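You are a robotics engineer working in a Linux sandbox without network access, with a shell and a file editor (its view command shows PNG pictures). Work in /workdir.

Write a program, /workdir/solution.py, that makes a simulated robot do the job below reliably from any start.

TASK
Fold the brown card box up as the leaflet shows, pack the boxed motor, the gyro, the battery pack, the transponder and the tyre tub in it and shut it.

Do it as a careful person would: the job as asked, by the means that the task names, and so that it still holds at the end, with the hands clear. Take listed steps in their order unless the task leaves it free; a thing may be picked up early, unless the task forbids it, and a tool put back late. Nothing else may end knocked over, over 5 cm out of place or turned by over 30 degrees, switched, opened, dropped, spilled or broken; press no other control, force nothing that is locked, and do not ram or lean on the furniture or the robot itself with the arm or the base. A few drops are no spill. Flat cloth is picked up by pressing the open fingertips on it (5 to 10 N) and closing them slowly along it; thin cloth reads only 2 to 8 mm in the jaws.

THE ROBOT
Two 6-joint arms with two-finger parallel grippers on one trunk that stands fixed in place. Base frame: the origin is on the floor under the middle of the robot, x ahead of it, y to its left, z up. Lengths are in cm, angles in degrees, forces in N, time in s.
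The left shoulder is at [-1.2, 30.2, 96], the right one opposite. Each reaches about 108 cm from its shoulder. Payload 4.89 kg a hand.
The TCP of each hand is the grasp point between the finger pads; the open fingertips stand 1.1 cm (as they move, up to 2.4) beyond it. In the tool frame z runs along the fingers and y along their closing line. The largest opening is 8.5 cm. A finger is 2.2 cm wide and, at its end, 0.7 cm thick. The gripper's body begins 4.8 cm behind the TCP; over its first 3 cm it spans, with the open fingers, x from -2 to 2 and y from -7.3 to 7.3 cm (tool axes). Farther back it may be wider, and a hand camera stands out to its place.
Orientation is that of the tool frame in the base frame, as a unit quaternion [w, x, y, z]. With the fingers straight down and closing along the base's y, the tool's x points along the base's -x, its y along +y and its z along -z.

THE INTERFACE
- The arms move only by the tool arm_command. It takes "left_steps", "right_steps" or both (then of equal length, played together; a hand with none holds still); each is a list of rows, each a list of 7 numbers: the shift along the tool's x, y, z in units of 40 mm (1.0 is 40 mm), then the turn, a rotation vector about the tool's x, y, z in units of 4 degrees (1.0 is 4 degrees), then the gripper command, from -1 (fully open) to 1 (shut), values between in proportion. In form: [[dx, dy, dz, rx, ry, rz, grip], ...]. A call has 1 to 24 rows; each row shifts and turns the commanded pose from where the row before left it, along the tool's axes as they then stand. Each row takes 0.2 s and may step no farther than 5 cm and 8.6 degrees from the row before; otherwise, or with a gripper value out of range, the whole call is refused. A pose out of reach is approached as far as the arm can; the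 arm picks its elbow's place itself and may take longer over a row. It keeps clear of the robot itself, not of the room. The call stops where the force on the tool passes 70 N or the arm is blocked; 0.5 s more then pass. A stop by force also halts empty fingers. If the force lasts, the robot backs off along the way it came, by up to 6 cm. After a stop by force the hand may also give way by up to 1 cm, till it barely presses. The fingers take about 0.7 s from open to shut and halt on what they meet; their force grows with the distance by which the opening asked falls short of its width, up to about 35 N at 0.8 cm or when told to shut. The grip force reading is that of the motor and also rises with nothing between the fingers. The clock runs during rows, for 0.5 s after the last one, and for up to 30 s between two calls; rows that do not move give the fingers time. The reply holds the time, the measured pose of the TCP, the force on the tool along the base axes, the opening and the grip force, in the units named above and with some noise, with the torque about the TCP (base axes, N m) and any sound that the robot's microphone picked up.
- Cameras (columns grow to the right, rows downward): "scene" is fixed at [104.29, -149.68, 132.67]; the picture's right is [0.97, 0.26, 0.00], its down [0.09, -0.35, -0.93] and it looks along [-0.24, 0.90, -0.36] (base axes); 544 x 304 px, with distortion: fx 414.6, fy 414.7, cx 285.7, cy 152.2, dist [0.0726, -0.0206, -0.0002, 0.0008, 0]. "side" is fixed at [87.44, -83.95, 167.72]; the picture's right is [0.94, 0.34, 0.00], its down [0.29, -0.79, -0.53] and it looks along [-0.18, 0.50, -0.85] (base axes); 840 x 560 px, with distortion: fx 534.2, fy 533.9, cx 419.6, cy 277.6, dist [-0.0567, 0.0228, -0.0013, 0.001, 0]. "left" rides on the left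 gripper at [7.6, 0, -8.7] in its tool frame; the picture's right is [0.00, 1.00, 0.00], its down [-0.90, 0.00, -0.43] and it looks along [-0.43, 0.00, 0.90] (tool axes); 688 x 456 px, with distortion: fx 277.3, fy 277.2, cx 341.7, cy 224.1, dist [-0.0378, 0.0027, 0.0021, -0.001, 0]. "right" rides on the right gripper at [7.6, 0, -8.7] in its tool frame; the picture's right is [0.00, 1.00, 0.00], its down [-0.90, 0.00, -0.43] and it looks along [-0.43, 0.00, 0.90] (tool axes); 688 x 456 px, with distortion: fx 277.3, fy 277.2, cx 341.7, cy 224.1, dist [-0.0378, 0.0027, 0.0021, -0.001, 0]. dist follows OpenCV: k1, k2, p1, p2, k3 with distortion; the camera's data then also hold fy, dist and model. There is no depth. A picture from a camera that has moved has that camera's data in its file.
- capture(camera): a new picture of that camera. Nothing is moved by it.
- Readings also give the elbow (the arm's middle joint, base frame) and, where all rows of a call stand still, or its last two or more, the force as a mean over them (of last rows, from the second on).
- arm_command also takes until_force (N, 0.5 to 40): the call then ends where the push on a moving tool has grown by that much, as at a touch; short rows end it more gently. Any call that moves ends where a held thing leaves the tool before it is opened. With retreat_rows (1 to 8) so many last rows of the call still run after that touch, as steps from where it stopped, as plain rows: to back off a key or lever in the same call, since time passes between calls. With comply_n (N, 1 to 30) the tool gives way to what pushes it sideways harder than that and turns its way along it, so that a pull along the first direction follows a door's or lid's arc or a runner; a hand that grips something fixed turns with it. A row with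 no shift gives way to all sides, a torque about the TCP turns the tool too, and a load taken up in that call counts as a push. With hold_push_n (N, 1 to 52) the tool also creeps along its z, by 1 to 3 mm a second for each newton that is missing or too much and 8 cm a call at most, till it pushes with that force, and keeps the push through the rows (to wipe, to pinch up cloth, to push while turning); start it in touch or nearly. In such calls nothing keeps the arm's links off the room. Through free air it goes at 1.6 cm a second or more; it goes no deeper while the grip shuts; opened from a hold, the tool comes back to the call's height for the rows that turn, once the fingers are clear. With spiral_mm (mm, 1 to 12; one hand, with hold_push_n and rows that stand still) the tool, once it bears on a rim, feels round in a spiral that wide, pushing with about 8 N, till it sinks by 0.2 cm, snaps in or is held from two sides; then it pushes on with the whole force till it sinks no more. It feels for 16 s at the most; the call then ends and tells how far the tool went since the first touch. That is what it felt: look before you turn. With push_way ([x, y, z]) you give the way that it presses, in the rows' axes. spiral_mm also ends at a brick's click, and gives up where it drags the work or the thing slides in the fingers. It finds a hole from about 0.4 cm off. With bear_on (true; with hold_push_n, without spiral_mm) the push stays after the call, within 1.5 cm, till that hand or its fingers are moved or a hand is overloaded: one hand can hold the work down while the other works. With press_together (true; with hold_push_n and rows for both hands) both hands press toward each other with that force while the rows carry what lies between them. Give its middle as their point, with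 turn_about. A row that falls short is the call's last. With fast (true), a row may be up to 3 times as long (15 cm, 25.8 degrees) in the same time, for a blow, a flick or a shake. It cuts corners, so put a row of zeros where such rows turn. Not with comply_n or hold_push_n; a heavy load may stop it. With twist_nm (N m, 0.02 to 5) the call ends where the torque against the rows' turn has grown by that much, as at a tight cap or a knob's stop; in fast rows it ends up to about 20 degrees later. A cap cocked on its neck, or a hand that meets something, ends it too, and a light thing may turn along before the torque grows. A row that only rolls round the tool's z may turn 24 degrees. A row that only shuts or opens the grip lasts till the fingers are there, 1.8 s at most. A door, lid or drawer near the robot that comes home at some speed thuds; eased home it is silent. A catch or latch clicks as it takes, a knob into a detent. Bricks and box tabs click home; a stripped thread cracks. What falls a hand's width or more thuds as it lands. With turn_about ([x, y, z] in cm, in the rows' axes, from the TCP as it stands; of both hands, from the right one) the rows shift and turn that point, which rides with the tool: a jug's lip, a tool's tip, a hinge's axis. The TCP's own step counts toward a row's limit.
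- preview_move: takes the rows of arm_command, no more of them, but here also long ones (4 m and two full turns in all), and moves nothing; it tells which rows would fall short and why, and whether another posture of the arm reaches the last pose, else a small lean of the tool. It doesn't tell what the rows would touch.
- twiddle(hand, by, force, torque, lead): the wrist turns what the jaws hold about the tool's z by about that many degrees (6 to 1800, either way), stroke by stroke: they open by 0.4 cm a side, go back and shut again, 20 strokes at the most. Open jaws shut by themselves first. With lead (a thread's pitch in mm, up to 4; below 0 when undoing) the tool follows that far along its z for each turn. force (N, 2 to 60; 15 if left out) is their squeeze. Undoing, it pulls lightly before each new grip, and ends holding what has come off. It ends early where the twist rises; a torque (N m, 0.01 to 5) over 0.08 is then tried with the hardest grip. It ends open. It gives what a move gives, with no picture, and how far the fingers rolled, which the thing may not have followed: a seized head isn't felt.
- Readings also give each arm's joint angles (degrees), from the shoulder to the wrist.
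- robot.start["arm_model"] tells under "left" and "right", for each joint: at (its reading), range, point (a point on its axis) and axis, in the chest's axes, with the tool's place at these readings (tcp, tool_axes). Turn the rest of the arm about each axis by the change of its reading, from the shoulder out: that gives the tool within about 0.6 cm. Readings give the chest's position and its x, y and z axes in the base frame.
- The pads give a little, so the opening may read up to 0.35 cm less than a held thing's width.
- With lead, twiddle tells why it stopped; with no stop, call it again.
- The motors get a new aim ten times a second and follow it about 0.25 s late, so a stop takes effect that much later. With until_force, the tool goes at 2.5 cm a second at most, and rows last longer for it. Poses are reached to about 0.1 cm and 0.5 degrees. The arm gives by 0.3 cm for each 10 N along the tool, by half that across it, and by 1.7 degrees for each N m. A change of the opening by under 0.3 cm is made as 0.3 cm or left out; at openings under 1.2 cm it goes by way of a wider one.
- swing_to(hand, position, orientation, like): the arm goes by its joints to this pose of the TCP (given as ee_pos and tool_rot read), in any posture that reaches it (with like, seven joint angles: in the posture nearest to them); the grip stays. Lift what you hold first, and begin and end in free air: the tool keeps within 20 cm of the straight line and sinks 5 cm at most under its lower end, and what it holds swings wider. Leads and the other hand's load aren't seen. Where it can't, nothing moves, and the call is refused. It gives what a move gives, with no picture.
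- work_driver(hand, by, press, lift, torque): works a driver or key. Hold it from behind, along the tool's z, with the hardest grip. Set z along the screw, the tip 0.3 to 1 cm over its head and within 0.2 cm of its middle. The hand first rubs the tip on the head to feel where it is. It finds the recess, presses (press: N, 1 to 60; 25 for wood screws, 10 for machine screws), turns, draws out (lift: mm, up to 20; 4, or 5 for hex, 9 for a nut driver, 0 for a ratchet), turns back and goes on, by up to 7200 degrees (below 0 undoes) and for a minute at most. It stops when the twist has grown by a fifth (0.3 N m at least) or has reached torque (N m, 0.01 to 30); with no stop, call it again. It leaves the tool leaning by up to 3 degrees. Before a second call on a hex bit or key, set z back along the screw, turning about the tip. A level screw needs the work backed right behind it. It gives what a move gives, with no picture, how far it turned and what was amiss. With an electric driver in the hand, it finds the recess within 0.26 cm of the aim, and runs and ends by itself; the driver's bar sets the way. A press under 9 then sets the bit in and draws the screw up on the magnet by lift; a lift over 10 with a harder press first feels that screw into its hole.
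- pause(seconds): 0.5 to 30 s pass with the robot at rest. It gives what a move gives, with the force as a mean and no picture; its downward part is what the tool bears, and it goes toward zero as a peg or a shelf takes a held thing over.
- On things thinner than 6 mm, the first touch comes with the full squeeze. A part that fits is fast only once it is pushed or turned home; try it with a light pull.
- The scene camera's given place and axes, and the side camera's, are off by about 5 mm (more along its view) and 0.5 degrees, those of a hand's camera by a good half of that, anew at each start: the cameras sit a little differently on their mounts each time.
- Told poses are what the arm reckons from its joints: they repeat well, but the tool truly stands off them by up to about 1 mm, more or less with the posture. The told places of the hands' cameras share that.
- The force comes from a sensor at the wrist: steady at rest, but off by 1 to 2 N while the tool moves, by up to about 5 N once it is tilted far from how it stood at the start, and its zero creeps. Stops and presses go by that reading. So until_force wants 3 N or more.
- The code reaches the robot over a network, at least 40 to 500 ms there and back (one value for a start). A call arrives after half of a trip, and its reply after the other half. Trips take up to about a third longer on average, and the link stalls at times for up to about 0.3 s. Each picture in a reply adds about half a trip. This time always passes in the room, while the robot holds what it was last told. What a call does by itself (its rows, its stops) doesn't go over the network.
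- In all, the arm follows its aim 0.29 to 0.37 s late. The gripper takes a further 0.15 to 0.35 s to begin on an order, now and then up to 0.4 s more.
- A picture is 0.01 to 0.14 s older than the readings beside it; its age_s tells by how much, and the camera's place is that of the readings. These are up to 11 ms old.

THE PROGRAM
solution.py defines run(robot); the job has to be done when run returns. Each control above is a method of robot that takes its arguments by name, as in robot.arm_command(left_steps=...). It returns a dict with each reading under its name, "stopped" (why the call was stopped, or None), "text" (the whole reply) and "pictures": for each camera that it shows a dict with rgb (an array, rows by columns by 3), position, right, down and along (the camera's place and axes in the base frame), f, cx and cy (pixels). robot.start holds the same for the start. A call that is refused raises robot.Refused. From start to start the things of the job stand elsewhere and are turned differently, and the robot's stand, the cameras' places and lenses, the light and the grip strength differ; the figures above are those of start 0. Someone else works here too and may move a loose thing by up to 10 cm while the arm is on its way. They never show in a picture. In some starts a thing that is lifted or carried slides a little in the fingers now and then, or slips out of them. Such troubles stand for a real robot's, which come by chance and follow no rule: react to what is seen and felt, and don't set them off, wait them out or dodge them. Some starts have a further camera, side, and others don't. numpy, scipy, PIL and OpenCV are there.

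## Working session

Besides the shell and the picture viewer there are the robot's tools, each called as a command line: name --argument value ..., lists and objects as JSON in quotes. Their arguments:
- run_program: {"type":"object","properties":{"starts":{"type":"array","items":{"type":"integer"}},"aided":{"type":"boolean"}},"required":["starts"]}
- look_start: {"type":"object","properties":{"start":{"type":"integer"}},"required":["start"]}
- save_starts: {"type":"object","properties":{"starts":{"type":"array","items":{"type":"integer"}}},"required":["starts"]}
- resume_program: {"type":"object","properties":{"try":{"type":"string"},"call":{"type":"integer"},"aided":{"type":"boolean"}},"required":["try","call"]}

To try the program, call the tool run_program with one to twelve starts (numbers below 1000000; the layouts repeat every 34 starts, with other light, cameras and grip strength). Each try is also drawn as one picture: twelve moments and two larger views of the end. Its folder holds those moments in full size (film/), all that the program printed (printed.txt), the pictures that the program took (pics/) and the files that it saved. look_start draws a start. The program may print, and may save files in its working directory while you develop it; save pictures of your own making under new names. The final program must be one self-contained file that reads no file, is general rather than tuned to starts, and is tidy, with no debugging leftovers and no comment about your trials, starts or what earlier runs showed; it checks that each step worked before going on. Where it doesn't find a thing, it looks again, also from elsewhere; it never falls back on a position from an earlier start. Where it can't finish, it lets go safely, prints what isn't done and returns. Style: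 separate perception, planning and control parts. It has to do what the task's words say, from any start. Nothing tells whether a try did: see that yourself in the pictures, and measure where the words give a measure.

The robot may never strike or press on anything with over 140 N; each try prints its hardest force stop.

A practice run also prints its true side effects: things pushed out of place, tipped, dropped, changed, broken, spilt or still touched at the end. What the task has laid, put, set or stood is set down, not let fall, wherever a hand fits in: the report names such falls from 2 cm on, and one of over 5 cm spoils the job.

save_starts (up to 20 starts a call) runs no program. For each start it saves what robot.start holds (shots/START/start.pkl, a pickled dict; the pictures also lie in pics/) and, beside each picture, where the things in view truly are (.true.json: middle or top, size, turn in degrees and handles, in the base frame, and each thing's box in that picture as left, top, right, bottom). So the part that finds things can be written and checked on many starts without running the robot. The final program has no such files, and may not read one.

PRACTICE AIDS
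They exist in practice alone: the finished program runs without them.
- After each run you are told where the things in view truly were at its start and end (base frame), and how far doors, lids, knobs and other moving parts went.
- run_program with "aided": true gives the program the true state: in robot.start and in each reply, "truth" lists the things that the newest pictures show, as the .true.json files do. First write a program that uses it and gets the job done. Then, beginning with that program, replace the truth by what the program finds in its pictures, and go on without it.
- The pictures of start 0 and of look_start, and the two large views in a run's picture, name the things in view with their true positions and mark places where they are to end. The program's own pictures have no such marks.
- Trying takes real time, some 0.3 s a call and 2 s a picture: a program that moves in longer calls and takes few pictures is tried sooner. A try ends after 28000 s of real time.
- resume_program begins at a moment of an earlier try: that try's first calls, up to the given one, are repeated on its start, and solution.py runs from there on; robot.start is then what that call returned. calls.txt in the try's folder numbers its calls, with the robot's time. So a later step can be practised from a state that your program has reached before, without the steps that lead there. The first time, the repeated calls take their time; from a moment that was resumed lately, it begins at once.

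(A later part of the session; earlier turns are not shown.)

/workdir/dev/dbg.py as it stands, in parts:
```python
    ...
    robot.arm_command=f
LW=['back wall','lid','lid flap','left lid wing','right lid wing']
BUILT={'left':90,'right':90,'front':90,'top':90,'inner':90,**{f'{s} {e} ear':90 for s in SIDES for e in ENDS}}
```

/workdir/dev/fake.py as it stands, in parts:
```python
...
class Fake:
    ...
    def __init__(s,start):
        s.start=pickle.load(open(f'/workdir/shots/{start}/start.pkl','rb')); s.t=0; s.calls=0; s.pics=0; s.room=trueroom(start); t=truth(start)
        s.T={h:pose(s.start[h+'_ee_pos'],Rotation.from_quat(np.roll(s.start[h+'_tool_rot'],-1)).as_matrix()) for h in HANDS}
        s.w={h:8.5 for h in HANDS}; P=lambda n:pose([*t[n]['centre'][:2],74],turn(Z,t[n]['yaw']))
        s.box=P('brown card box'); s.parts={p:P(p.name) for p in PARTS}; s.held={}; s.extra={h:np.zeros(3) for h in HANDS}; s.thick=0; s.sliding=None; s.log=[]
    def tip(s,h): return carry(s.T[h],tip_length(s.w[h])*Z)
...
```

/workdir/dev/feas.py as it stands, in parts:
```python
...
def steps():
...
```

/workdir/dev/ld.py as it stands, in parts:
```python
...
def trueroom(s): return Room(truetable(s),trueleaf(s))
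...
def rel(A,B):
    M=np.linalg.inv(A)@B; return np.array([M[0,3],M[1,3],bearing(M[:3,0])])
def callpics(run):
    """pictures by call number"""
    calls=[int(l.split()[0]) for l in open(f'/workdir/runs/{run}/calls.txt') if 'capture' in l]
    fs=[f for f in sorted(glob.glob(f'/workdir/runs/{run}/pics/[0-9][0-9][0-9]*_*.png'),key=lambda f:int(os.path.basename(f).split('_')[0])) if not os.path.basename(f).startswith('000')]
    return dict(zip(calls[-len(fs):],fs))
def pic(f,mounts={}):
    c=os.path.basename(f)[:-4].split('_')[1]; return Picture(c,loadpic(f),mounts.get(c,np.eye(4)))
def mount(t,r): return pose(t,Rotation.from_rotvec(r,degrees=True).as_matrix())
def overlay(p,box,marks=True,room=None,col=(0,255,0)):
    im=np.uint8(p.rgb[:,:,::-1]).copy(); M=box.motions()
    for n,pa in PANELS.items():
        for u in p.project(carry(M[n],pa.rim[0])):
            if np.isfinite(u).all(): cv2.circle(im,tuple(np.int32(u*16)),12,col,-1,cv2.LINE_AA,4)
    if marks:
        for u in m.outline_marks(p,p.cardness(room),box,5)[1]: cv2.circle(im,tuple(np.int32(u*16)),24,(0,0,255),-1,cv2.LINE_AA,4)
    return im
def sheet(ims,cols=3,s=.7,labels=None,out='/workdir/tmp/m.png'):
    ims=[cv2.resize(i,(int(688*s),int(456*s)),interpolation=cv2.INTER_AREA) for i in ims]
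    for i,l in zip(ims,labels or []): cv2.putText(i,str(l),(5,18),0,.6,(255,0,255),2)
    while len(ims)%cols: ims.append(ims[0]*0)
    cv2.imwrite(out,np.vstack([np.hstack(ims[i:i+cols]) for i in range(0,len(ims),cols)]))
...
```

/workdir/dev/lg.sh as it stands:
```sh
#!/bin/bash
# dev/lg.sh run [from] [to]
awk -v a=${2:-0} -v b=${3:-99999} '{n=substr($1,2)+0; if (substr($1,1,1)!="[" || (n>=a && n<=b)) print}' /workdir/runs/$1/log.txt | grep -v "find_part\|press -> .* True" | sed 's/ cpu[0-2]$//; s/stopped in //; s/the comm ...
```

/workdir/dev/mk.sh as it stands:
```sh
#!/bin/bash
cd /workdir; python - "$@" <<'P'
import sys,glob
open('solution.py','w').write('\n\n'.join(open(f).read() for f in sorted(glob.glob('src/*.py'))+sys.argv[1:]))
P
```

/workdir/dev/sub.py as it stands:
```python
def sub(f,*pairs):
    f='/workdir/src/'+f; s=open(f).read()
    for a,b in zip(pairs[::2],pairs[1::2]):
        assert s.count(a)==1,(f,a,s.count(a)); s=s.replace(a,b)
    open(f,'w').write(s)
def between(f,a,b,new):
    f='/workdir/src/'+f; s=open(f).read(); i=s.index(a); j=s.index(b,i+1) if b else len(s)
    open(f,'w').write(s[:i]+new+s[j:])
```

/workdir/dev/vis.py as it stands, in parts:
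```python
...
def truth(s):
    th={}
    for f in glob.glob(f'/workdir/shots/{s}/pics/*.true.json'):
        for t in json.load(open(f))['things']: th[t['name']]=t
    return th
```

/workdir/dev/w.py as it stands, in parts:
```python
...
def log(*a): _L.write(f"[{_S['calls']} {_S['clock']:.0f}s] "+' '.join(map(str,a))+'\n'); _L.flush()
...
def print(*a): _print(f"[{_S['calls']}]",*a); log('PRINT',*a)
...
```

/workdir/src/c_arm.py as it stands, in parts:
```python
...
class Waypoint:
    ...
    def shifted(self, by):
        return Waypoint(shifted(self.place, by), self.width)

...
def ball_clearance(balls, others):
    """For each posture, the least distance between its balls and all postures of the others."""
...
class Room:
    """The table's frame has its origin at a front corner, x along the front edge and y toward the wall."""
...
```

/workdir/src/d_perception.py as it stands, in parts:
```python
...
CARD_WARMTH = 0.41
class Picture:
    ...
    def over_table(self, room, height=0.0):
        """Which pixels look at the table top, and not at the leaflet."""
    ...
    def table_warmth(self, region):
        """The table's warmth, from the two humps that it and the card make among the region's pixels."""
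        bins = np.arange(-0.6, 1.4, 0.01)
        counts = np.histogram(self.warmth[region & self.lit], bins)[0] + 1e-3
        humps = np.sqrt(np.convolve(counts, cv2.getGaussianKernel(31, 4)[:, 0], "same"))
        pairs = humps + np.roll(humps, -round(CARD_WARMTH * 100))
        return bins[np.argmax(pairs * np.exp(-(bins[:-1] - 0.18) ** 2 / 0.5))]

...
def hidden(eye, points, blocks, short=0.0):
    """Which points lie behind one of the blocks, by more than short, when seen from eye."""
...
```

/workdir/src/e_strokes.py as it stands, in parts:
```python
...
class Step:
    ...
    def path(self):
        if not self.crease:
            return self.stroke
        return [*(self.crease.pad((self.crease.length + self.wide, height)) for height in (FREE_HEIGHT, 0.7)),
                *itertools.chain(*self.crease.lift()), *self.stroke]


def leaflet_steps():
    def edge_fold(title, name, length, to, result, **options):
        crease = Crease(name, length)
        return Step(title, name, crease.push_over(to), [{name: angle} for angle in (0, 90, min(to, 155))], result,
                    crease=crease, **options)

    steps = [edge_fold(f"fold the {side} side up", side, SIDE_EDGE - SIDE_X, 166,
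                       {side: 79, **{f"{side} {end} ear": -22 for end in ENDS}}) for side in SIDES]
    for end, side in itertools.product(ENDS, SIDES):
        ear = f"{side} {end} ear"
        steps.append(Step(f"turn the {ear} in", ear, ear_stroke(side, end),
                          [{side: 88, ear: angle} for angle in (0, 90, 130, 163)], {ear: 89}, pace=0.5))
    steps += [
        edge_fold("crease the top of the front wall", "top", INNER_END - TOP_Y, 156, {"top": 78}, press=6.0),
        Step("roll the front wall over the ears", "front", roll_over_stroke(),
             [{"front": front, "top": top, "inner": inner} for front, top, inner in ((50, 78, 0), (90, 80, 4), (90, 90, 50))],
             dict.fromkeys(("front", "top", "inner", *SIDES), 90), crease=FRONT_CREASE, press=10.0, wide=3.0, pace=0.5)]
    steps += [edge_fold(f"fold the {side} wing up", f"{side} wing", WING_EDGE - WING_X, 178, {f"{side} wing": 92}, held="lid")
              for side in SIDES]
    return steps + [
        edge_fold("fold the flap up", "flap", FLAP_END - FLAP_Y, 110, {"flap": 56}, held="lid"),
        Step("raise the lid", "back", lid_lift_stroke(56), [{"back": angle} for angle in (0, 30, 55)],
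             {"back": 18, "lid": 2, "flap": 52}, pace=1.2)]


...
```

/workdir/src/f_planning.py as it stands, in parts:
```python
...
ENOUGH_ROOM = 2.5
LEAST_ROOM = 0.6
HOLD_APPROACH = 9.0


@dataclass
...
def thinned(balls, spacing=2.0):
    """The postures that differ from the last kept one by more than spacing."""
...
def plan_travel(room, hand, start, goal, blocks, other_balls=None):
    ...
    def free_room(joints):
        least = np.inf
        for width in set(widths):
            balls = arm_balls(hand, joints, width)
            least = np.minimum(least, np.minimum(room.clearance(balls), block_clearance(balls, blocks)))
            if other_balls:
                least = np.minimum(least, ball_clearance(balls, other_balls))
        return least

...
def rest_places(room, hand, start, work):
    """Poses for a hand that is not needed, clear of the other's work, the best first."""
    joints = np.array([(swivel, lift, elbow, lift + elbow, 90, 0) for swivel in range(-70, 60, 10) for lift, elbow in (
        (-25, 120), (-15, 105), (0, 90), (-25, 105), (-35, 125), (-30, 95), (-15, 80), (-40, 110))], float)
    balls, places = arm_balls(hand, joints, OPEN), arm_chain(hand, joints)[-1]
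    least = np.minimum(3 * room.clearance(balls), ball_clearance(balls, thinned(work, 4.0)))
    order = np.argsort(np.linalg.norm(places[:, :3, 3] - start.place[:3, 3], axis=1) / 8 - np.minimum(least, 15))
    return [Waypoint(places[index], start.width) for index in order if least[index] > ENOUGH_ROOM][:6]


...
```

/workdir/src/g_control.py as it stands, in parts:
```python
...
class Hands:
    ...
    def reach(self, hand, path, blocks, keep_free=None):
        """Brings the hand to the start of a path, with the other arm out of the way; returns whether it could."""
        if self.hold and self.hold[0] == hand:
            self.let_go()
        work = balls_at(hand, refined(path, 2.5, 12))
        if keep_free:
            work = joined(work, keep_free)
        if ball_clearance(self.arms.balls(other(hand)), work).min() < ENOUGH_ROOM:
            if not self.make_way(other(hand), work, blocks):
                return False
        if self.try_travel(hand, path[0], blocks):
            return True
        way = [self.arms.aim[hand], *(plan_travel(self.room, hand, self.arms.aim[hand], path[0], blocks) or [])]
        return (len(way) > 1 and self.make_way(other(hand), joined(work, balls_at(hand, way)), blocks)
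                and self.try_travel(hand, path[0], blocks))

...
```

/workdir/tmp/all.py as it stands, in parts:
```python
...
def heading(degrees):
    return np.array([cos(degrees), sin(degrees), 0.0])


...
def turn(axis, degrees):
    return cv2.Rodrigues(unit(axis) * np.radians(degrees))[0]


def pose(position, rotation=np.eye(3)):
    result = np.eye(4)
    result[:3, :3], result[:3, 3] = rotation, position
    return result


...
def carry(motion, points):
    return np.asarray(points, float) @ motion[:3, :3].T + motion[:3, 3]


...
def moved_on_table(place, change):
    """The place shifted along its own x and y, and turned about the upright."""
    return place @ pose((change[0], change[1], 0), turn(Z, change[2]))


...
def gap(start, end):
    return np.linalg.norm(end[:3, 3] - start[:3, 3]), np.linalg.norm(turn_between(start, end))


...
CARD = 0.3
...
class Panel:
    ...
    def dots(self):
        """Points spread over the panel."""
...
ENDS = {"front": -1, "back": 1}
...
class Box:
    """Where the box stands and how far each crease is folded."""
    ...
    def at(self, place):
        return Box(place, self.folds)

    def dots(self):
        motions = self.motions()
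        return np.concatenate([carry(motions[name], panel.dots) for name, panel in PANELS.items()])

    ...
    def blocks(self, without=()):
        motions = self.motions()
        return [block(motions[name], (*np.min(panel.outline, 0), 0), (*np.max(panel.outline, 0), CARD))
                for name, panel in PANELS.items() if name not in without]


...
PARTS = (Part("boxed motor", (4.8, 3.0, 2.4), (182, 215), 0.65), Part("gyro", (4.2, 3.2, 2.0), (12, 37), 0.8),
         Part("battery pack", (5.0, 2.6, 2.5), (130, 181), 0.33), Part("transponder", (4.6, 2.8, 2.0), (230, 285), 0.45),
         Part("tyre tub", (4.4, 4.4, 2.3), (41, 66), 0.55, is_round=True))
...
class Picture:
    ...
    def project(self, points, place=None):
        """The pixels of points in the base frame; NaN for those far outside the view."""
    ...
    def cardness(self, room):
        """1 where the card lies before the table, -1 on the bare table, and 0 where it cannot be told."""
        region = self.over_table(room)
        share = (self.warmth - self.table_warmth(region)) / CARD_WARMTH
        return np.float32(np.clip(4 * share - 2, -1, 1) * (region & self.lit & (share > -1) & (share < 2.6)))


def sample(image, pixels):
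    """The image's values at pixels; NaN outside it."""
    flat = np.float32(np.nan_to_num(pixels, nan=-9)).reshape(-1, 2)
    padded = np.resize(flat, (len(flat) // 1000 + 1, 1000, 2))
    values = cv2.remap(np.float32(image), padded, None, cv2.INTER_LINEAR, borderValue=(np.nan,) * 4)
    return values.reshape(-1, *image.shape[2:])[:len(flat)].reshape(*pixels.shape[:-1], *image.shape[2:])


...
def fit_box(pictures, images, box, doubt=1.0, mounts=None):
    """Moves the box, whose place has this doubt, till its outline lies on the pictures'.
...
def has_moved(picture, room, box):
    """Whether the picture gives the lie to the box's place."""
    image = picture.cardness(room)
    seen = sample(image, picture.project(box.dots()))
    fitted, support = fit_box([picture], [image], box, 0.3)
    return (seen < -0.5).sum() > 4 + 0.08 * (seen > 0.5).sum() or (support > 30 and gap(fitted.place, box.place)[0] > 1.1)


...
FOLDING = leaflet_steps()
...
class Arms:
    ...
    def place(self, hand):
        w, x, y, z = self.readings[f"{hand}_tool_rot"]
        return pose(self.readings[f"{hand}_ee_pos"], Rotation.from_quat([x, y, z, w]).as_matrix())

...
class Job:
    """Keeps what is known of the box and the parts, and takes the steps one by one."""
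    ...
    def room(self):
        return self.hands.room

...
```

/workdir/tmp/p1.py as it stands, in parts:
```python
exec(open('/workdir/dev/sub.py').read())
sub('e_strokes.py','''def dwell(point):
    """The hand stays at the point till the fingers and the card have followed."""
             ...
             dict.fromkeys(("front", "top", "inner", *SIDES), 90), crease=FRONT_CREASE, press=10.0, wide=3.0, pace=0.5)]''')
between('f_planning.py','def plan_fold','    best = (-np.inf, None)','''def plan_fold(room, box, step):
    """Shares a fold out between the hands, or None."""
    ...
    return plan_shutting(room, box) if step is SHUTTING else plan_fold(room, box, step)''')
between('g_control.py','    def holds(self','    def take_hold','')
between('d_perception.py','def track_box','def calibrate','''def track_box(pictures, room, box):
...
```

```bash
cd /workdir; W=200 dev/lg.sh 044_start0 80 | grep -v "STOP\|take_up ->" | tail -70; echo; W=200 dev/lg.sh 044_start4 180 | grep -v "STOP" | tail -40
```

```text
[81 222s] fold_angle -> left 84.0 n1 truth {left side: 84, back wall: 0, left back ear: -31, right side: 0, front wall: 0, right back ear: 0, left front ear: -31, lid: 0, wall top: 0}
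[81 222s] check_fold -> boxerr [-0.04  0.18] 0.7
[81 222s] take_up ======== fold the right side up
[84 232s] check_place -> left boxerr [-0.04  0.18] 0.7
[92 249s] check_place -> right boxerr [-0.04  0.03] 0.7
[102 269s] lift_edge -> felt [-0.15  0.  ]
[111 301s] fold_angle -> right 82.0 n1 truth {right side: 83, right back ear: -28, right front ear: -28, back wall: 0, right lid wing: 0, front wall: 0, left side: 84, lid: 0}
[114 312s] fold_angle -> right 82.0 n2 truth {left back ear: -31, left side: 84, back wall: 0, left front ear: -31, left lid wing: 0, lid: 0, right side: 83, front wall: 0, right back ear: -28}
[114 312s] check_fold -> boxerr [-0.22  0.13] 0.4
[114 312s] take_up ======== turn the left front ear in
[116 318s] check_place TROUBLE the box is not where it was
[116 318s] take_up TROUBLE the box is not where it was
[116 318s] PRINT Mishap: the box is not where it was.
[125 338s] survey -> boxerr [-0.08 -0.14] 0.0 at (50.3,13.8,91) boxed motor err [0.25 0.28] 0; gyro err [0.19 0.09] 0; battery pack err [0.14 0.05] -2; transponder err [-0.02  0.13] 3; tyre tub err [0
[125 338s] take_up ======== turn the left front ear in
[127 344s] check_place -> left boxerr [-0.08 -0.14] 0.0
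[135 362s] check_place -> right boxerr [-0.01 -0.22] 0.0
[146 396s] fold_angle -> left front ear 92.0 n1 truth {right side: 83, left front ear: 94, left side: 84, right back ear: -28, right front ear: -28, back wall: 0, front wall: 0, left back ear: -31, wa
[149 406s] fold_angle -> left front ear 96.0 n2 truth {left side: 84, left front ear: 94, left back ear: -31, front wall: 0, wall top: 0, back wall: 0, inner wall: 0, left lid wing: 0, right side: 83}
[149 406s] check_fold -> boxerr [-0.3   0.04] 0.3
[149 406s] take_up ======== turn the right front ear in
[153 419s] check_place -> left boxerr [-0.3   0.04] 0.3
[160 433s] check_place TROUBLE the box is not where it was
[160 433s] take_up TROUBLE the box is not where it was
[160 433s] PRINT Mishap: the box is not where it was.
[177 476s] survey -> boxerr [-0.04  0.03] -0.2 at (50.6,13.7,91) boxed motor err [-0.39  0.42] 9; gyro err [-0.86 -0.31] 0; battery pack err [-0.63 -0.15] -7; transponder err [-0.07  0.07] 5; tyre tub
[177 476s] take_up ======== turn the right front ear in
[181 490s] check_place -> left boxerr [-0.04  0.03] -0.2
[188 503s] check_place TROUBLE the box is not where it was
[188 503s] take_up TROUBLE the box is not where it was
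[188 503s] PRINT Mishap: the box is not where it was.
[207 547s] survey -> boxerr [-0.02  0.03] -0.3 at (50.7,13.8,91) boxed motor err [-0.45  0.33] 4; gyro err [-0.73 -0.2 ] 5; battery pack err [-0.63 -0.21] -8; transponder err [-0.07  0.06] 5; tyre tub
[207 547s] take_up ======== turn the right front ear in
[212 567s] check_place -> left boxerr [-0.02  0.03] -0.3
[219 582s] check_place TROUBLE the box is not where it was
[219 582s] take_up TROUBLE the box is not where it was
[219 582s] PRINT Mishap: the box is not where it was.
[236 621s] survey -> boxerr [-0.02  0.03] -0.2 at (50.8,13.7,91) boxed motor err [-0.41  0.42] 8; gyro err [-0.86 -0.34] 1; battery pack err [-0.65 -0.16] -6; transponder err [-0.04  0.1 ] 4; tyre tub
[236 621s] take_up ======== turn the right front ear in
[240 635s] check_place -> left boxerr [-0.02  0.03] -0.2
[247 648s] check_place TROUBLE the box is not where it was
[247 648s] take_up TROUBLE the box is not where it was
[247 648s] PRINT Mishap: the box is not where it was.
[264 688s] survey -> boxerr [ 0.   -0.04] -0.2 at (50.8,13.7,91) boxed motor err [-0.39  0.39] 8; gyro err [-0.9 -0.4] 1; battery pack err [-0.6  -0.16] -7; transponder err [-0.08  0.13] 3; tyre tub e
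[264 688s] take_up ======== turn the right front ear in
[268 702s] check_place -> left boxerr [ 0.   -0.04] -0.2
[275 716s] check_place TROUBLE the box is not where it was
[275 716s] take_up TROUBLE the box is not where it was
[275 716s] PRINT Mishap: the box is not where it was.
[278 721s] PRINT Stopped: no success in 5 tries. Not done: turn the right front ear in; turn the left back ear in; turn the right back ear in; crease the top of the front wall; roll the front wall ove
[278 721s] END cpu 78.538465075

[188 553s] fold_angle -> right back ear 92.0 n1 truth {left back ear: 93, right back ear: 93, left side: 84, back wall: 0, right side: 85, left front ear: 93, right front ear: 93, lid: 0, left lid win
[188 553s] check_fold -> boxerr [-0.11  0.08] -0.1
[188 553s] take_up ======== crease the top of the front wall
[191 563s] check_place -> right boxerr [-0.11  0.08] -0.1
[198 578s] check_place TROUBLE the box is not where it was
[198 578s] take_up TROUBLE the box is not where it was
[198 578s] PRINT Mishap: the box is not where it was.
[205 595s] survey -> boxerr [-0.17  0.11] -0.1 at (44.6,8.3,98) boxed motor err [-0.4  -0.06] -3; gyro err [-0.12 -0.17] -1; battery pack err [-0.09  0.02] 2; transponder err [-0.02  0.04] 0; tyre tub
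[205 595s] take_up ======== crease the top of the front wall
[207 598s] check_place -> right boxerr [-0.17  0.11] -0.1
[214 613s] check_place TROUBLE the box is not where it was
[214 613s] take_up TROUBLE the box is not where it was
[214 613s] PRINT Mishap: the box is not where it was.
[221 630s] survey -> boxerr [-0.12  0.09] -0.0 at (44.6,8.3,98) boxed motor err [-0.41 -0.03] -3; gyro err [-0.11 -0.14] -1; battery pack err [-0.03 -0.04] 1; transponder err [0.03 0.11] 0; tyre tub e
[221 630s] take_up ======== crease the top of the front wall
[223 633s] check_place -> right boxerr [-0.12  0.09] -0.0
[230 648s] check_place TROUBLE the box is not where it was
[230 648s] take_up TROUBLE the box is not where it was
[230 648s] PRINT Mishap: the box is not where it was.
[237 664s] survey -> boxerr [-0.22  0.05] 0.1 at (44.7,8.4,98) boxed motor err [-0.37 -0.09] -3; gyro err [-0.14 -0.14] -2; battery pack err [-0.15 -0.07] 3; transponder err [0.01 0.06] 1; tyre tub er
[237 664s] take_up ======== crease the top of the front wall
[240 676s] check_place -> right boxerr [-0.22  0.05] 0.1
[247 690s] check_place TROUBLE the box is not where it was
[247 690s] take_up TROUBLE the box is not where it was
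[247 690s] PRINT Mishap: the box is not where it was.
[255 712s] survey -> boxerr [-0.25  0.09] 0.1 at (44.7,8.4,98) boxed motor err [-0.44 -0.03] -0; gyro err [-0.21 -0.18] -3; battery pack err [-0.11 -0.04] 2; transponder err [-0.02 -0.06] -0; tyre tub
[255 712s] take_up ======== crease the top of the front wall
[257 718s] check_place -> right boxerr [-0.25  0.09] 0.1
[264 734s] check_place TROUBLE the box is not where it was
[264 734s] take_up TROUBLE the box is not where it was
[264 734s] PRINT Mishap: the box is not where it was.
[267 739s] PRINT Stopped: no success in 5 tries. Not done: crease the top of the front wall; roll the front wall over the ears; fold the left wing up; fold the right wing up; fold the flap up; raise t
[267 739s] END cpu 53.545196324
```

```bash
cd /workdir; python - <<'P'
exec(open('/workdir/dev/sub.py').read())
sub('e_strokes.py','{side: 79, **{f"{side} {end} ear": -22 for end in ENDS}}','{side: 84, **{f"{side} {end} ear": -29 for end in ENDS}}','{ear: 89}','{ear: 93}')
P
cat > dev/tl.py <<'P'
from ld import *
NM={'left side':'left','right side':'right','front wall':'front','wall top':'top','inner wall':'inner','back wall':'back','left lid wing':'left wing','right lid wing':'right wing','lid flap':'flap','tuck flap':'flap'}
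def truths(run):
    """call -> Box (accumulated truth)"""
    out={};folds={};place=None
    for l in open(f'/workdir/runs/{run}/truth.jsonl'):
        n,T=json.loads(l)
        for t in T:
            if t['name']=='brown card box': place=pose([*t['centre'][:2],74],turn(Z,t['yaw']))
            elif 'now' in t:
                k=t['name'].replace('brown card box ',''); folds[NM.get(k,k)]=t['now']
        out[n]=Box(place,dict(folds))
    return out
P
cat > tmp/hm.py <<'P'
import sys; sys.path.insert(0,'/workdir/dev')
from tl import *
ims=[];lab=[]
for run,st,calls in(('044_start0',0,(116,160,188)),('044_start4',4,(198,214,191))):
    T=truths(run); C=callpics(run); room=trueroom(st)
    for n in calls:
        p=pic(C[n]); box=T[n]; im=p.cardness(room); seen=sample(im,p.project(box.dots())); f,s=fit_box([p],[im],box,.3)
        print(run,n,(seen<-.5).sum(),(seen>.5).sum(),s,rel(box.place,f.place),has_moved(p,room,box))
        o=overlay(p,box,room=room)
        for u,v in zip(p.project(box.dots()),seen):
            if v<-.5: cv2.circle(o,tuple(np.int32(u)),5,(255,0,0),-1)
        ims.append(o); lab.append(n)
sheet(ims,3,.8,lab)
P
python tmp/hm.py
```

```text
044_start0 116 24 140 116 [-0.71 -0.16 -0.53] True
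044_start0 160 4 67 91 [ 0.11  0.   -0.39] False
044_start0 188 5 71 93 [ 0.09 -0.09 -0.42] False
044_start4 198 11 102 47 [ 0.14 -0.01 -0.04] False
044_start4 214 9 103 52 [ 0.16  0.08 -0.05] False
044_start4 191 4 137 76 [ 0.07 -0.04 -0.07] False
```

View /workdir/tmp/m.png

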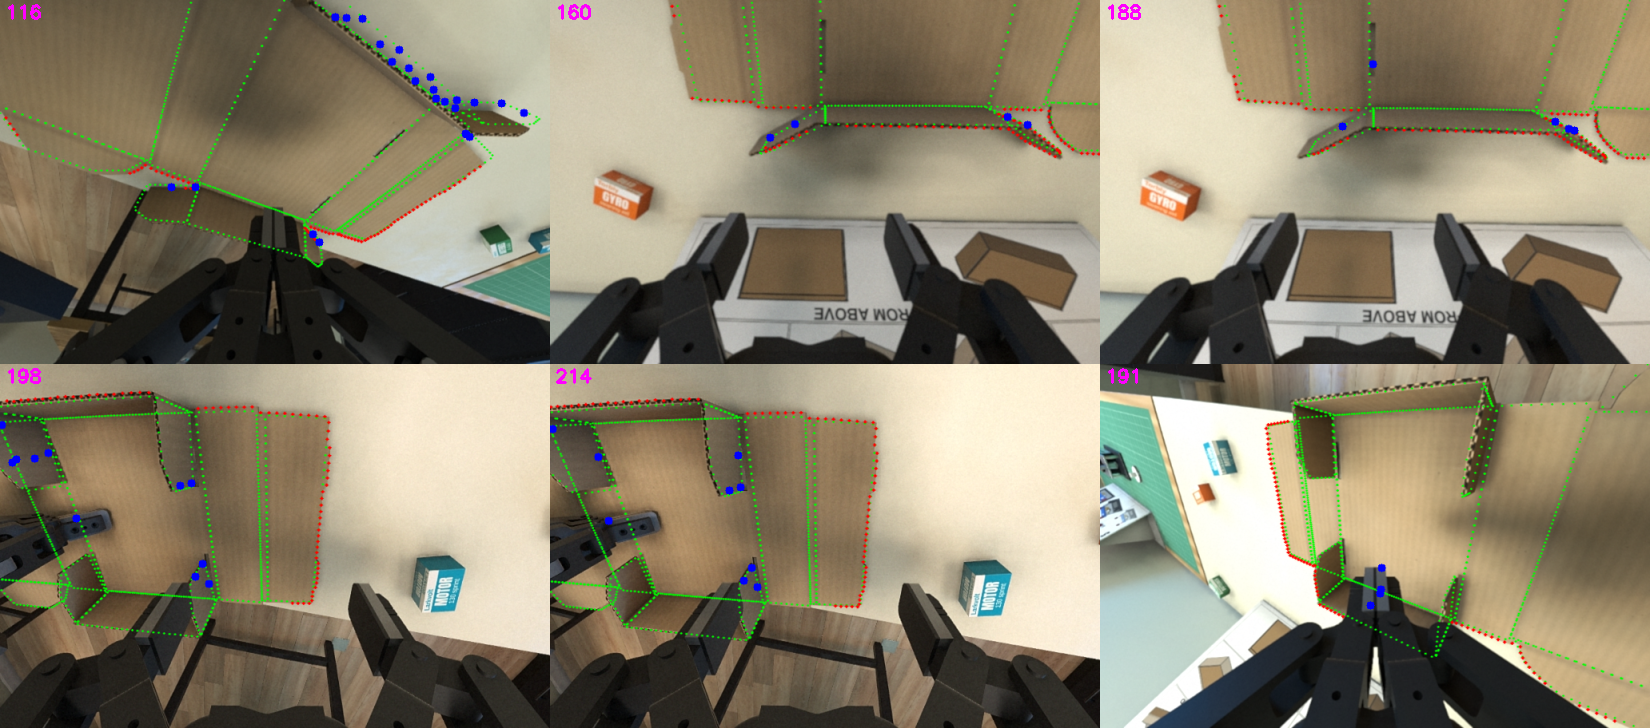

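```bash
cd /workdir; python - <<'P'
exec(open('/workdir/dev/sub.py').read())
between('d_perception.py','    def cardness(self, room):','def sample(','''    def cardness(self, room):
        """1 where the card lies before the table, -1 on the bare table (less in deep shade), 0 where it cannot be told."""
        region = self.over_table(room) & self.lit
        share = (self.warmth - self.table_warmth(region)) / CARD_WARMTH
        green, plain = self.tone[..., 1], region & (np.abs(share) < 0.2)
        shaded = green < (np.percentile(green[plain], 70) if plain.any() else 0) + np.log(0.62)
        return np.float32(np.clip(4 * share - 2, np.where(shaded, -0.7, -1), 1) * (region & (share > -1) & (share < 2.6)))


''')
between('d_perception.py','def box_is_seen','def track_box','''def card_and_table(pictures, images, box):
    """How often the pictures show card, and how often bare table, at the points where the box's flat panels lie."""
    dots = box.dots()
    flat = dots[dots[:, 2] < box.place[2, 3] + 1.0]
    seen = np.concatenate([sample(image, picture.project(flat)) for picture, image in zip(pictures, images)])
    return (seen > 0.5).sum(), (seen < -0.8).sum()


def box_is_seen(pictures, images, box):
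    card, table = card_and_table(pictures, images, box)
    return card > max(12, 12 * table)


''')
between('d_perception.py','def has_moved','def calibrate','''def has_moved(picture, room, box):
    """Whether the picture gives the lie to the box's place."""
    images = [picture.cardness(room)]
    card, table = card_and_table([picture], images, box)
    fitted, support = fit_box([picture], images, box, 0.3)
    return table > 3 + 0.04 * card or (support > 30 and gap(fitted.place, box.place)[0] > 1.2)


''')
P
cat > tmp/hm2.py <<'P'
import sys; sys.path.insert(0,'/workdir/dev')
from tl import *
import re
rng=np.random.default_rng(0); res=[]
for run in sys.argv[1:]:
    st=int(run.split('start')[1])
    T=truths(run); C=callpics(run); room=trueroom(st); L=open(f'runs/{run}/log.txt').read()
    calls=[int(x) for x in re.findall(r'\[(\d+) \d+s\] check_place',L)]
    mo={}
    for c,t,r in re.findall(r"'(left|right)': \(array\(\[(.*?)\]\), array\(\[(.*?)\]\)",L): mo[c]=mount(eval(t),eval(r))
    for n in calls:
        p=pic(C[n],mo); box=T[n]; im=p.cardness(room); f,s=fit_box([p],[im],box,.3); ct=card_and_table([p],[im],box)
        det=[has_moved(p,room,box.at(moved_on_table(box.place,(*(d*heading(rng.uniform(0,360)))[:2],rng.normal()*d)))) for d in(2,4,8)]
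        res.append([has_moved(p,room,box)]+det)
        if ct[1]>1 or np.abs(rel(box.place,f.place)[:2]).max()>.45 or not all(det[1:]): print(run,n,p.camera,ct,s,rel(box.place,f.place),res[-1])
print(len(res),np.mean(res,0))
P
time python tmp/hm2.py 044_start0 044_start4 043_start0
```

```text
044_start0 30 right (np.int64(149), np.int64(0)) 87 [-0.04  0.09 -0.77] [np.False_, np.True_, False, np.True_]
044_start0 62 right (np.int64(184), np.int64(0)) 67 [0.53 0.04 0.21] [np.False_, False, np.True_, False]
044_start0 84 left (np.int64(105), np.int64(2)) 142 [-0.3  -0.05 -0.3 ] [np.False_, np.True_, np.True_, np.True_]
044_start0 92 right (np.int64(150), np.int64(0)) 122 [ 0.17  0.06 -0.31] [np.False_, np.False_, np.True_, False]
044_start0 116 left (np.int64(145), np.int64(2)) 128 [-0.24 -0.03 -0.43] [np.False_, np.True_, np.True_, np.True_]
044_start0 127 left (np.int64(146), np.int64(2)) 138 [-0.24 -0.07 -0.44] [np.False_, np.True_, False, np.True_]
044_start0 135 right (np.int64(133), np.int64(0)) 110 [ 0.22 -0.16 -0.46] [np.False_, np.True_, False, np.True_]
044_start0 160 right (np.int64(58), np.int64(0)) 95 [ 0.02 -0.15 -0.31] [np.False_, False, np.True_, False]
044_start0 188 right (np.int64(62), np.int64(0)) 99 [ 0.05 -0.09 -0.34] [np.False_, False, False, False]
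044_start0 240 left (np.int64(147), np.int64(0)) 145 [-0.19 -0.04 -0.48] [np.False_, False, False, np.True_]
044_start0 247 right (np.int64(61), np.int64(0)) 95 [ 0.02 -0.11 -0.3 ] [np.False_, np.True_, np.True_, False]
044_start0 275 right (np.int64(60), np.int64(0)) 98 [ 0.05 -0.13 -0.33] [np.False_, np.True_, False, np.True_]
044_start4 28 left (np.int64(116), np.int64(1)) 87 [ 0.04 -0.1  -0.37] [np.False_, False, np.True_, False]
044_start4 48 left (np.int64(121), np.int64(0)) 62 [ 0.02 -0.12  0.08] [np.False_, np.True_, False, False]
044_start4 56 right (np.int64(121), np.int64(0)) 60 [ 0.06 -0.01  0.18] [np.False_, False, False, np.True_]
044_start4 79 right (np.int64(128), np.int64(0)) 115 [ 0.17 -0.08 -0.01] [np.False_, np.True_, False, np.True_]
044_start4 86 left (np.int64(107), np.int64(0)) 87 [-0.1  -0.09  0.06] [np.False_, np.True_, np.True_, False]
044_start4 110 left (np.int64(108), np.int64(1)) 87 [ 0.11 -0.2  -0.05] [np.False_, False, False, False]
044_start4 117 right (np.int64(102), np.int64(0)) 45 [0.18 0.04 0.08] [np.False_, False, np.True_, False]
044_start4 131 right (np.int64(93), np.int64(0)) 59 [0.14 0.01 0.05] [np.False_, False, np.True_, False]
044_start4 137 left (np.int64(104), np.int64(0)) 51 [-0.04  0.06  0.04] [np.False_, np.True_, False, False]
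044_start4 151 left (np.int64(113), np.int64(0)) 60 [ 0.29 -0.12  0.  ] [np.False_, np.True_, False, np.True_]
044_start4 157 right (np.int64(82), np.int64(0)) 54 [0.15 0.03 0.11] [np.False_, False, False, np.True_]
044_start4 171 right (np.int64(96), np.int64(0)) 81 [ 0.12 -0.05 -0.03] [np.False_, np.True_, False, False]
044_start4 191 right (np.int64(118), np.int64(0)) 85 [ 0.11 -0.05 -0.04] [np.False_, False, False, np.True_]
044_start4 198 left (np.int64(85), np.int64(0)) 53 [0.05 0.02 0.01] [np.False_, False, np.True_, False]
044_start4 207 right (np.int64(114), np.int64(0)) 84 [ 0.04 -0.02 -0.08] [np.False_, np.False_, False, False]
044_start4 223 right (np.int64(110), np.int64(0)) 82 [ 0.05 -0.05 -0.13] [np.False_, False, np.True_, False]
044_start4 230 left (np.int64(91), np.int64(0)) 52 [ 0.11  0.07 -0.05] [np.False_, False, np.True_, False]
044_start4 240 right (np.int64(114), np.int64(0)) 97 [ 0.1  -0.   -0.21] [np.False_, np.True_, np.True_, False]
044_start4 257 right (np.int64(115), np.int64(0)) 84 [ 0.1   0.01 -0.25] [np.False_, np.True_, False, False]
044_start4 264 left (np.int64(88), np.int64(0)) 51 [ 0.05  0.01 -0.16] [np.False_, np.True_, False, np.True_]Traceback (most recent call last):
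  File "/workdir/tmp/hm2.py", line 7, in <module>
    T=truths(run); C=callpics(run); room=trueroom(st); L=open(f'runs/{run}/log.txt').read()
  File "/workdir/dev/tl.py", line 6, in truths
    for l in open(f'/workdir/runs/{run}/truth.jsonl'):
             ~~~~^^^^^^^^^^^^^^^^^^^^^^^^^^^^^^^^^^^^
FileNotFoundError: [Errno 2] No such file or directory: '/workdir/runs/043_start0/truth.jsonl'

real	0m20.274s
user	0m20.184s
sys	0m0.265s
```

```bash
cd /workdir; python - <<'P'
exec(open('/workdir/dev/sub.py').read())
between('d_perception.py','def card_and_table','def track_box','''def agreement(pictures, images, box):
    """How many points of the table show card under the box, and how many give the lie to the box's place."""
    dots = box.dots()
    under = dots[dots[:, 2] < box.place[2, 3] + 1.0]
    around = carry(box.place, list(itertools.product(np.arange(-22.0, 23, 2), np.arange(-26.0, 39, 2), [0])))
    grown = [(place, half + 1.2) for place, half in box.blocks()]
    right = wrong = 0
    for picture, image in zip(pictures, images):
        seen = sample(image, picture.project(under))
        beside = sample(image, picture.project(around[~hidden(picture.eye, around, grown)]))
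        right, wrong = right + (seen > 0.5).sum(), wrong + (seen < -0.8).sum() + (beside > 0.8).sum()
    return right, wrong


def box_is_seen(pictures, images, box):
    right, wrong = agreement(pictures, images, box)
    return right > max(12, 8 * wrong)


''')
sub('d_perception.py','''    card, table = card_and_table([picture], images, box)
''','''    right, wrong = agreement([picture], images, box)
''','table > 3 + 0.04 * card','wrong > 5 + 0.04 * right')
P
sed -i 's/card_and_table/agreement/; s/if ct\[1\]>1 or/if ct[1]>2 or/; s/res.append(\[has_moved(p,room,box)\]+det)/res.append(list(map(int,[has_moved(p,room,box)]+det)))/; s/p.camera,ct,s/p.camera,*ct,s/' tmp/hm2.py; time python tmp/hm2.py 044_start0 044_start4 044_start20
```

```text
044_start0 62 right 184 0 67 [0.53 0.04 0.21] [0, 0, 1, 1]
044_start0 135 right 133 0 110 [ 0.22 -0.16 -0.46] [0, 1, 0, 1]
044_start4 48 left 121 0 62 [ 0.02 -0.12  0.08] [0, 1, 0, 1]
044_start4 56 right 121 0 60 [ 0.06 -0.01  0.18] [0, 0, 0, 1]
044_start4 79 right 128 0 115 [ 0.17 -0.08 -0.01] [0, 0, 0, 1]
044_start4 110 left 108 1 87 [ 0.11 -0.2  -0.05] [0, 0, 0, 1]
044_start4 151 left 113 0 60 [ 0.29 -0.12  0.  ] [0, 0, 0, 1]
044_start4 157 right 82 1 54 [0.15 0.03 0.11] [0, 0, 0, 1]
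044_start4 171 right 96 0 81 [ 0.12 -0.05 -0.03] [0, 1, 0, 1]
044_start4 207 right 114 0 84 [ 0.04 -0.02 -0.08] [0, 0, 0, 1]
044_start4 257 right 115 0 84 [ 0.1   0.01 -0.25] [0, 0, 0, 1]
044_start20 62 right 114 1 75 [-0.06 -0.07 -0.15] [0, 0, 0, 1]
044_start20 87 left 147 0 104 [-0.16 -0.18 -0.23] [0, 0, 0, 1]
044_start20 93 right 143 0 104 [-0.06 -0.13 -0.15] [0, 0, 0, 1]
48 [0.   0.35 0.73 1.  ]
real	0m20.921s
user	0m20.570s
sys	0m0.568s
```

```bash
cd /workdir; python - <<'P'
exec(open('/workdir/dev/sub.py').read())
sub('d_perception.py','wrong > 5 + 0.04 * right','wrong > 3 + 0.02 * right','fit_box([picture], images, box, 0.3)','fit_box([picture], images, box)')
P
sed -i 's/fit_box(\[p\],\[im\],box,.3)/fit_box([p],[im],box)/' tmp/hm2.py;  python tmp/hm2.py 044_start0 044_start4 044_start20
```

```text
044_start0 62 right 184 0 70 [0.61 0.15 0.56] [0, 1, 1, 1]
044_start4 48 left 121 0 63 [ 0.01 -0.16  0.14] [0, 1, 0, 1]
044_start4 79 right 128 0 116 [ 0.18 -0.08 -0.01] [0, 1, 0, 1]
48 [0.   0.98 0.96 1.  ]
```

```bash
cd /workdir; python - <<'P'
exec(open('/workdir/dev/sub.py').read())
sub('f_planning.py','''HOLD_APPROACH = 9.0
''','''HOLD_APPROACH = 9.0
ARM_GAP = 1.0
''','ball_clearance(balls, other_balls))','ball_clearance(balls, other_balls) - ARM_GAP)',
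'ball_clearance(balls, thinned(work, 4.0)))','ball_clearance(balls, thinned(work, 4.0)) - ARM_GAP)')
sub('g_control.py','work).min() < ENOUGH_ROOM:','work).min() < ENOUGH_ROOM + ARM_GAP:')
P
cat > dev/res.py <<'P'
"""dev/res.py run call nsteps_done [dx dy dyaw] [stop_after_n] -> dev/_res.py"""
from tl import *
import re
run,call,done=sys.argv[1],int(sys.argv[2]),int(sys.argv[3]); err=eval(sys.argv[4]) if len(sys.argv)>4 else (0,0,0); stop=int(sys.argv[5]) if len(sys.argv)>5 else 99
st=int(run.split('start')[1]); room=trueroom(st); state={}
chain=[run]
while os.path.exists(f'/workdir/runs/{chain[0]}/parent'): chain.insert(0,open(f'/workdir/runs/{chain[0]}/parent').read().split()[0])
mo={}
for k,r in enumerate(chain):
    off=int(open(f'/workdir/runs/{r}/parent').read().split()[1]) if k else 0
    lim=int(open(f'/workdir/runs/{chain[k+1]}/parent').read().split()[1]) if k+1<len(chain) else call
    for l in open(f'/workdir/runs/{r}/truth.jsonl'):
        n,T=json.loads(l)
        if n<=lim:
            for t in T: state[t['name']]=t
    for c,t,q in re.findall(r"'(left|right)': \(array\(\[(.*?)\]\), array\(\[(.*?)\]\)",open(f'/workdir/runs/{r}/log.txt').read()): mo[c]=mount(eval(t),eval(q)).tolist()
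P=lambda n:pose([*state[n]['centre'][:2],74],turn(Z,state[n]['yaw']))
box=moved_on_table(P('brown card box'),-np.array(err,float))
parts={p.name:P(p.name).tolist() for p in PARTS}
open('/workdir/dev/_res.py','w').write(f'''
_S['calls']={call}
find_room=lambda p:Room(np.array({room.table.tolist()}),np.array({room.leaflet.tolist()}))
_ji2=Job.__init__
def _ji3(s,robot):
    robot.start.setdefault('pictures',{{}}); _ji2(s,robot); s.mounts={{c:np.array(M) for c,M in {mo}.items()}}
    folds={{}}
    for step in s.steps[:{done}]: folds.update(step.result)
    s.box=Box(np.array({box.tolist()}),folds); s.steps=s.steps[{done}:]
    for p in PARTS:
        M=np.array({parts}[p.name]); R=np.linalg.inv(s.box.place)@M
        if abs(R[0,3])<9 and abs(R[1,3])<7: s.packed[p]=shifted(R,CARD*Z)
        else: s.loose[p]=M
Job.__init__=_ji3
Job.settle_in=lambda s:None
_fold=Job.fold
def _fold2(s):
    if len(FOLDING)+1-len(s.steps)>={stop}: raise SystemExit
    _fold(s)
Job.fold=_fold2
_run2=run
def run(robot):
    open('parent','w').write('{run} {call}')
    try: _run2(robot)
    except SystemExit: pass
''')
P
cat > dev/rs.sh <<'P'
#!/bin/bash
cd /workdir/dev; python res.py "$@" && ./mk.sh dev/w.py dev/_res.py $EXTRA
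P
chmod +x dev/rs.sh; dev/rs.sh 044_start4 188 6 "(0,0,0)" 12 && sed -n 186,190p runs/044_start4/calls.txt | cut -c1-150
```

```text
186 549.7 s arm_command
187 552.6 s arm_command
188 552.8 s capture
189 558.5 s arm_command
190 563.2 s arm_command
```

resume_program --try "044_start4" --call 188 --aided true

```text
start 4: the program ran to its end; ended at 779 s after 85 calls; force stops 0; side effects: none; picture: runs/046_start4/film.png
truly, at the start (base frame, cm): brown card box middle [75.1, 33.1, 74.1], turned 99.0 degrees; boxed motor middle [94.5, 22.4, 75.2], turned 107.0 degrees; brown card box inside top [74.9, 33.1, 74.3], turned 99.0 degrees; gyro middle [104.6, 30.8, 75.0], turned -155.0 degrees; battery pack middle [108.6, 56.4, 75.2], turned -29.0 degrees; transponder middle [36.6, 42.4, 75.0], turned 0.0 degrees; tyre tub middle [35.2, 32.6, 75.1], turned -156.0 degrees; brown card box right lid wing middle [53.9, 41.2, 74.1], turned to 0.0 degrees (shut 90.0, open 0.0); brown card box lid flap middle [47.0, 28.9, 74.1], turned to 0.0 degrees (shut 90.0, open 0.0); card box leaflet middle [70.0, 57.0, 88.5], turned 0.0 degrees; brown card box right back ear middle [63.5, 43.7, 74.1], turned to 0.0 degrees (shut 90.0, open 0.0); brown card box lid middle [55.9, 30.3, 74.1], turned to 0.0 degrees (shut 90.0, open 0.0); brown card box left lid wing middle [57.2, 19.2, 74.1], turned to 0.0 degrees (shut 90.0, open 0.0); brown card box left back ear middle [67.1, 19.6, 74.1], turned to 0.0 degrees (shut 90.0, open 0.0); brown card box back wall middle [65.2, 31.7, 74.1], turned to -0.0 degrees (shut 90.0, open 0.0)
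truly, at the end (base frame, cm): brown card box middle [64.6, 23.2, 74.2], turned 98.0 degrees; boxed motor middle [94.5, 22.4, 75.2], turned 107.0 degrees; brown card box inside top [64.5, 23.2, 74.3], turned 98.0 degrees; gyro middle [104.6, 30.8, 75.0], turned -155.0 degrees; battery pack middle [108.6, 56.4, 75.2], turned -29.0 degrees; transponder middle [36.6, 42.4, 75.0], turned 0.0 degrees; tyre tub middle [29.0, 34.2, 75.1], turned -156.0 degrees; brown card box right back ear middle [56.8, 29.1, 76.8], turned to 92.9 degrees (shut 90.0, open 0.0); brown card box left back ear middle [58.7, 15.4, 76.8], turned to 92.8 degrees (shut 90.0, open 0.0); brown card box back wall middle [54.7, 21.9, 74.1], turned to -0.0 degrees (shut 90.0, open 0.0); brown card box lid middle [45.4, 20.6, 74.2], turned to 0.0 degrees (shut 90.0, open 0.0); brown card box right side middle [63.3, 32.9, 76.7], turned to 87.3 degrees (shut 90.0, open 0.0); brown card box left side middle [66.0, 13.6, 76.7], turned to 87.4 degrees (shut 90.0, open 0.0); brown card box inner wall middle [72.3, 24.3, 79.3], turned to 43.6 degrees (shut 90.0, open 0.0); brown card box right lid wing middle [43.5, 31.6, 74.2], turned to 0.0 degrees (shut 90.0, open 0.0); brown card box left lid wing middle [46.6, 9.5, 74.2], turned to 0.0 degrees (shut 90.0, open 0.0)
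truly, parts that move: brown card box right lid wing turns from 90 (shut) to 0 (open) degrees: 0 at the start, 0 to 0.1 on the way, 0 at the end; brown card box lid flap turns from 90 (shut) to 0 (open) degrees: 0 at the start, 0 to 0 on the way, -0 at the end; brown card box right back ear turns from 90 (shut) to 0 (open) degrees: 0 at the start, -48.9 to 164.6 on the way, 92.9 at the end; brown card box lid turns from 90 (shut) to 0 (open) degrees: 0 at the start, -0.1 to 0 on the way, 0 at the end; brown card box left lid wing turns from 90 (shut) to 0 (open) degrees: 0 at the start, 0 to 0 on the way, 0 at the end; brown card box left back ear turns from 90 (shut) to 0 (open) degrees: 0 at the start, -30.5 to 163.3 on the way, 92.8 at the end; brown card box back wall turns from 90 (shut) to 0 (open) degrees: -0 at the start, -0 to 0.4 on the way, -0 at the end; brown card box inner wall turns from 90 (shut) to 0 (open) degrees: -0 at the start, -1.2 to 85.4 on the way, 43.6 at the end
[241] Mishap: the front wall did not close up.
[251] Mishap: the box is not where it was.
[258] Mishap: the box is not where it was.
[265] Mishap: the box is not where it was.
[272] Mishap: the box is not where it was.
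[273] Stopped: no success in 5 tries. Not done: roll the front wall over the ears; fold the left wing up; fold the right wing up; fold the flap up; raise the lid; pack the boxed motor; pack the gyro; pack the battery pack; pack the transponder; pack the tyre tub; shut the box.
```

```bash
cd /workdir; W=260 dev/lg.sh 046_start4 0 252; ls runs/046_start4 runs/046_start4/film; sed -n 225,242p runs/046_start4/calls.txt
```

```text
[188 0s] take_up ======== crease the top of the front wall
[191 563s] check_place -> right boxerr [ 0. -0.] 0.0
[198 579s] check_place -> left boxerr [ 0.1  -0.01] 0.0
[200 583s] take_up -> left rolled False hold [0.   4.79 2.74] lean 32
[207 599s] lift_edge -> felt [0.  0.1]
[216 629s] fold_angle -> top 82.0 n1 truth {left front ear: 93, left side: 84, inner wall: 2, left back ear: 93, right front ear: 93, front wall: 1, wall top: 82, right side: 85, right back ear: 93}
[216 629s] check_fold -> boxerr [-0.11  0.07] 0.0
[216 629s] take_up ======== roll the front wall over the ears
[219 639s] check_place -> right boxerr [-0.11  0.07] 0.0
[226 652s] check_place -> left boxerr [-0.12 -0.03] 0.0
[228 656s] take_up -> left rolled False hold [0.   5.22 2.52] lean 45
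[235 672s] lift_edge -> felt [0.   0.08]
[240 698s] grip -> left 3.0 got 2.95
[241 700s] PRINT Mishap: the front wall did not close up.
[249 720s] survey -> boxerr [-0.18 -3.07] 0.0 at (41.5,8.0,98) boxed motor err [-0.36 -0.09] -3; gyro err [-0.05 -0.19] -2; battery pack err [-0.15 -0.08] 2; transponder err [-0.01  0.05] 0; tyre tub err [ 0.01 -0.25] 64
[249 720s] take_up ======== roll the front wall over the ears
[251 726s] check_place TROUBLE the box is not where it was
[251 726s] take_up TROUBLE the box is not where it was
[251 726s] PRINT Mishap: the box is not where it was.
runs/046_start4:
calls.txt
film
film.png
log.txt
parent
pics
printed.txt
solution.py
truth.jsonl

runs/046_start4/film:
00_0s.png
01_59s.png
02_87s.png
03_112s.png
04_149s.png
05_191s.png
06_264s.png
07_336s.png
08_420s.png
09_533s.png
10_664s.png
11_779s.png
225 651.6 s arm_command
226 651.7 s capture
227 654.2 s arm_command
228 655.7 s arm_command
229 657.5 s arm_command
230 659.0 s arm_command
231 661.0 s arm_command
232 663.5 s arm_command
233 665.4 s arm_command
234 669.8 s arm_command
235 671.5 s arm_command
236 677.2 s arm_command
237 682.9 s arm_command
238 688.6 s arm_command
239 694.5 s arm_command
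240 697.7 s arm_command
241 699.7 s arm_command
242 701.4 s arm_command
```

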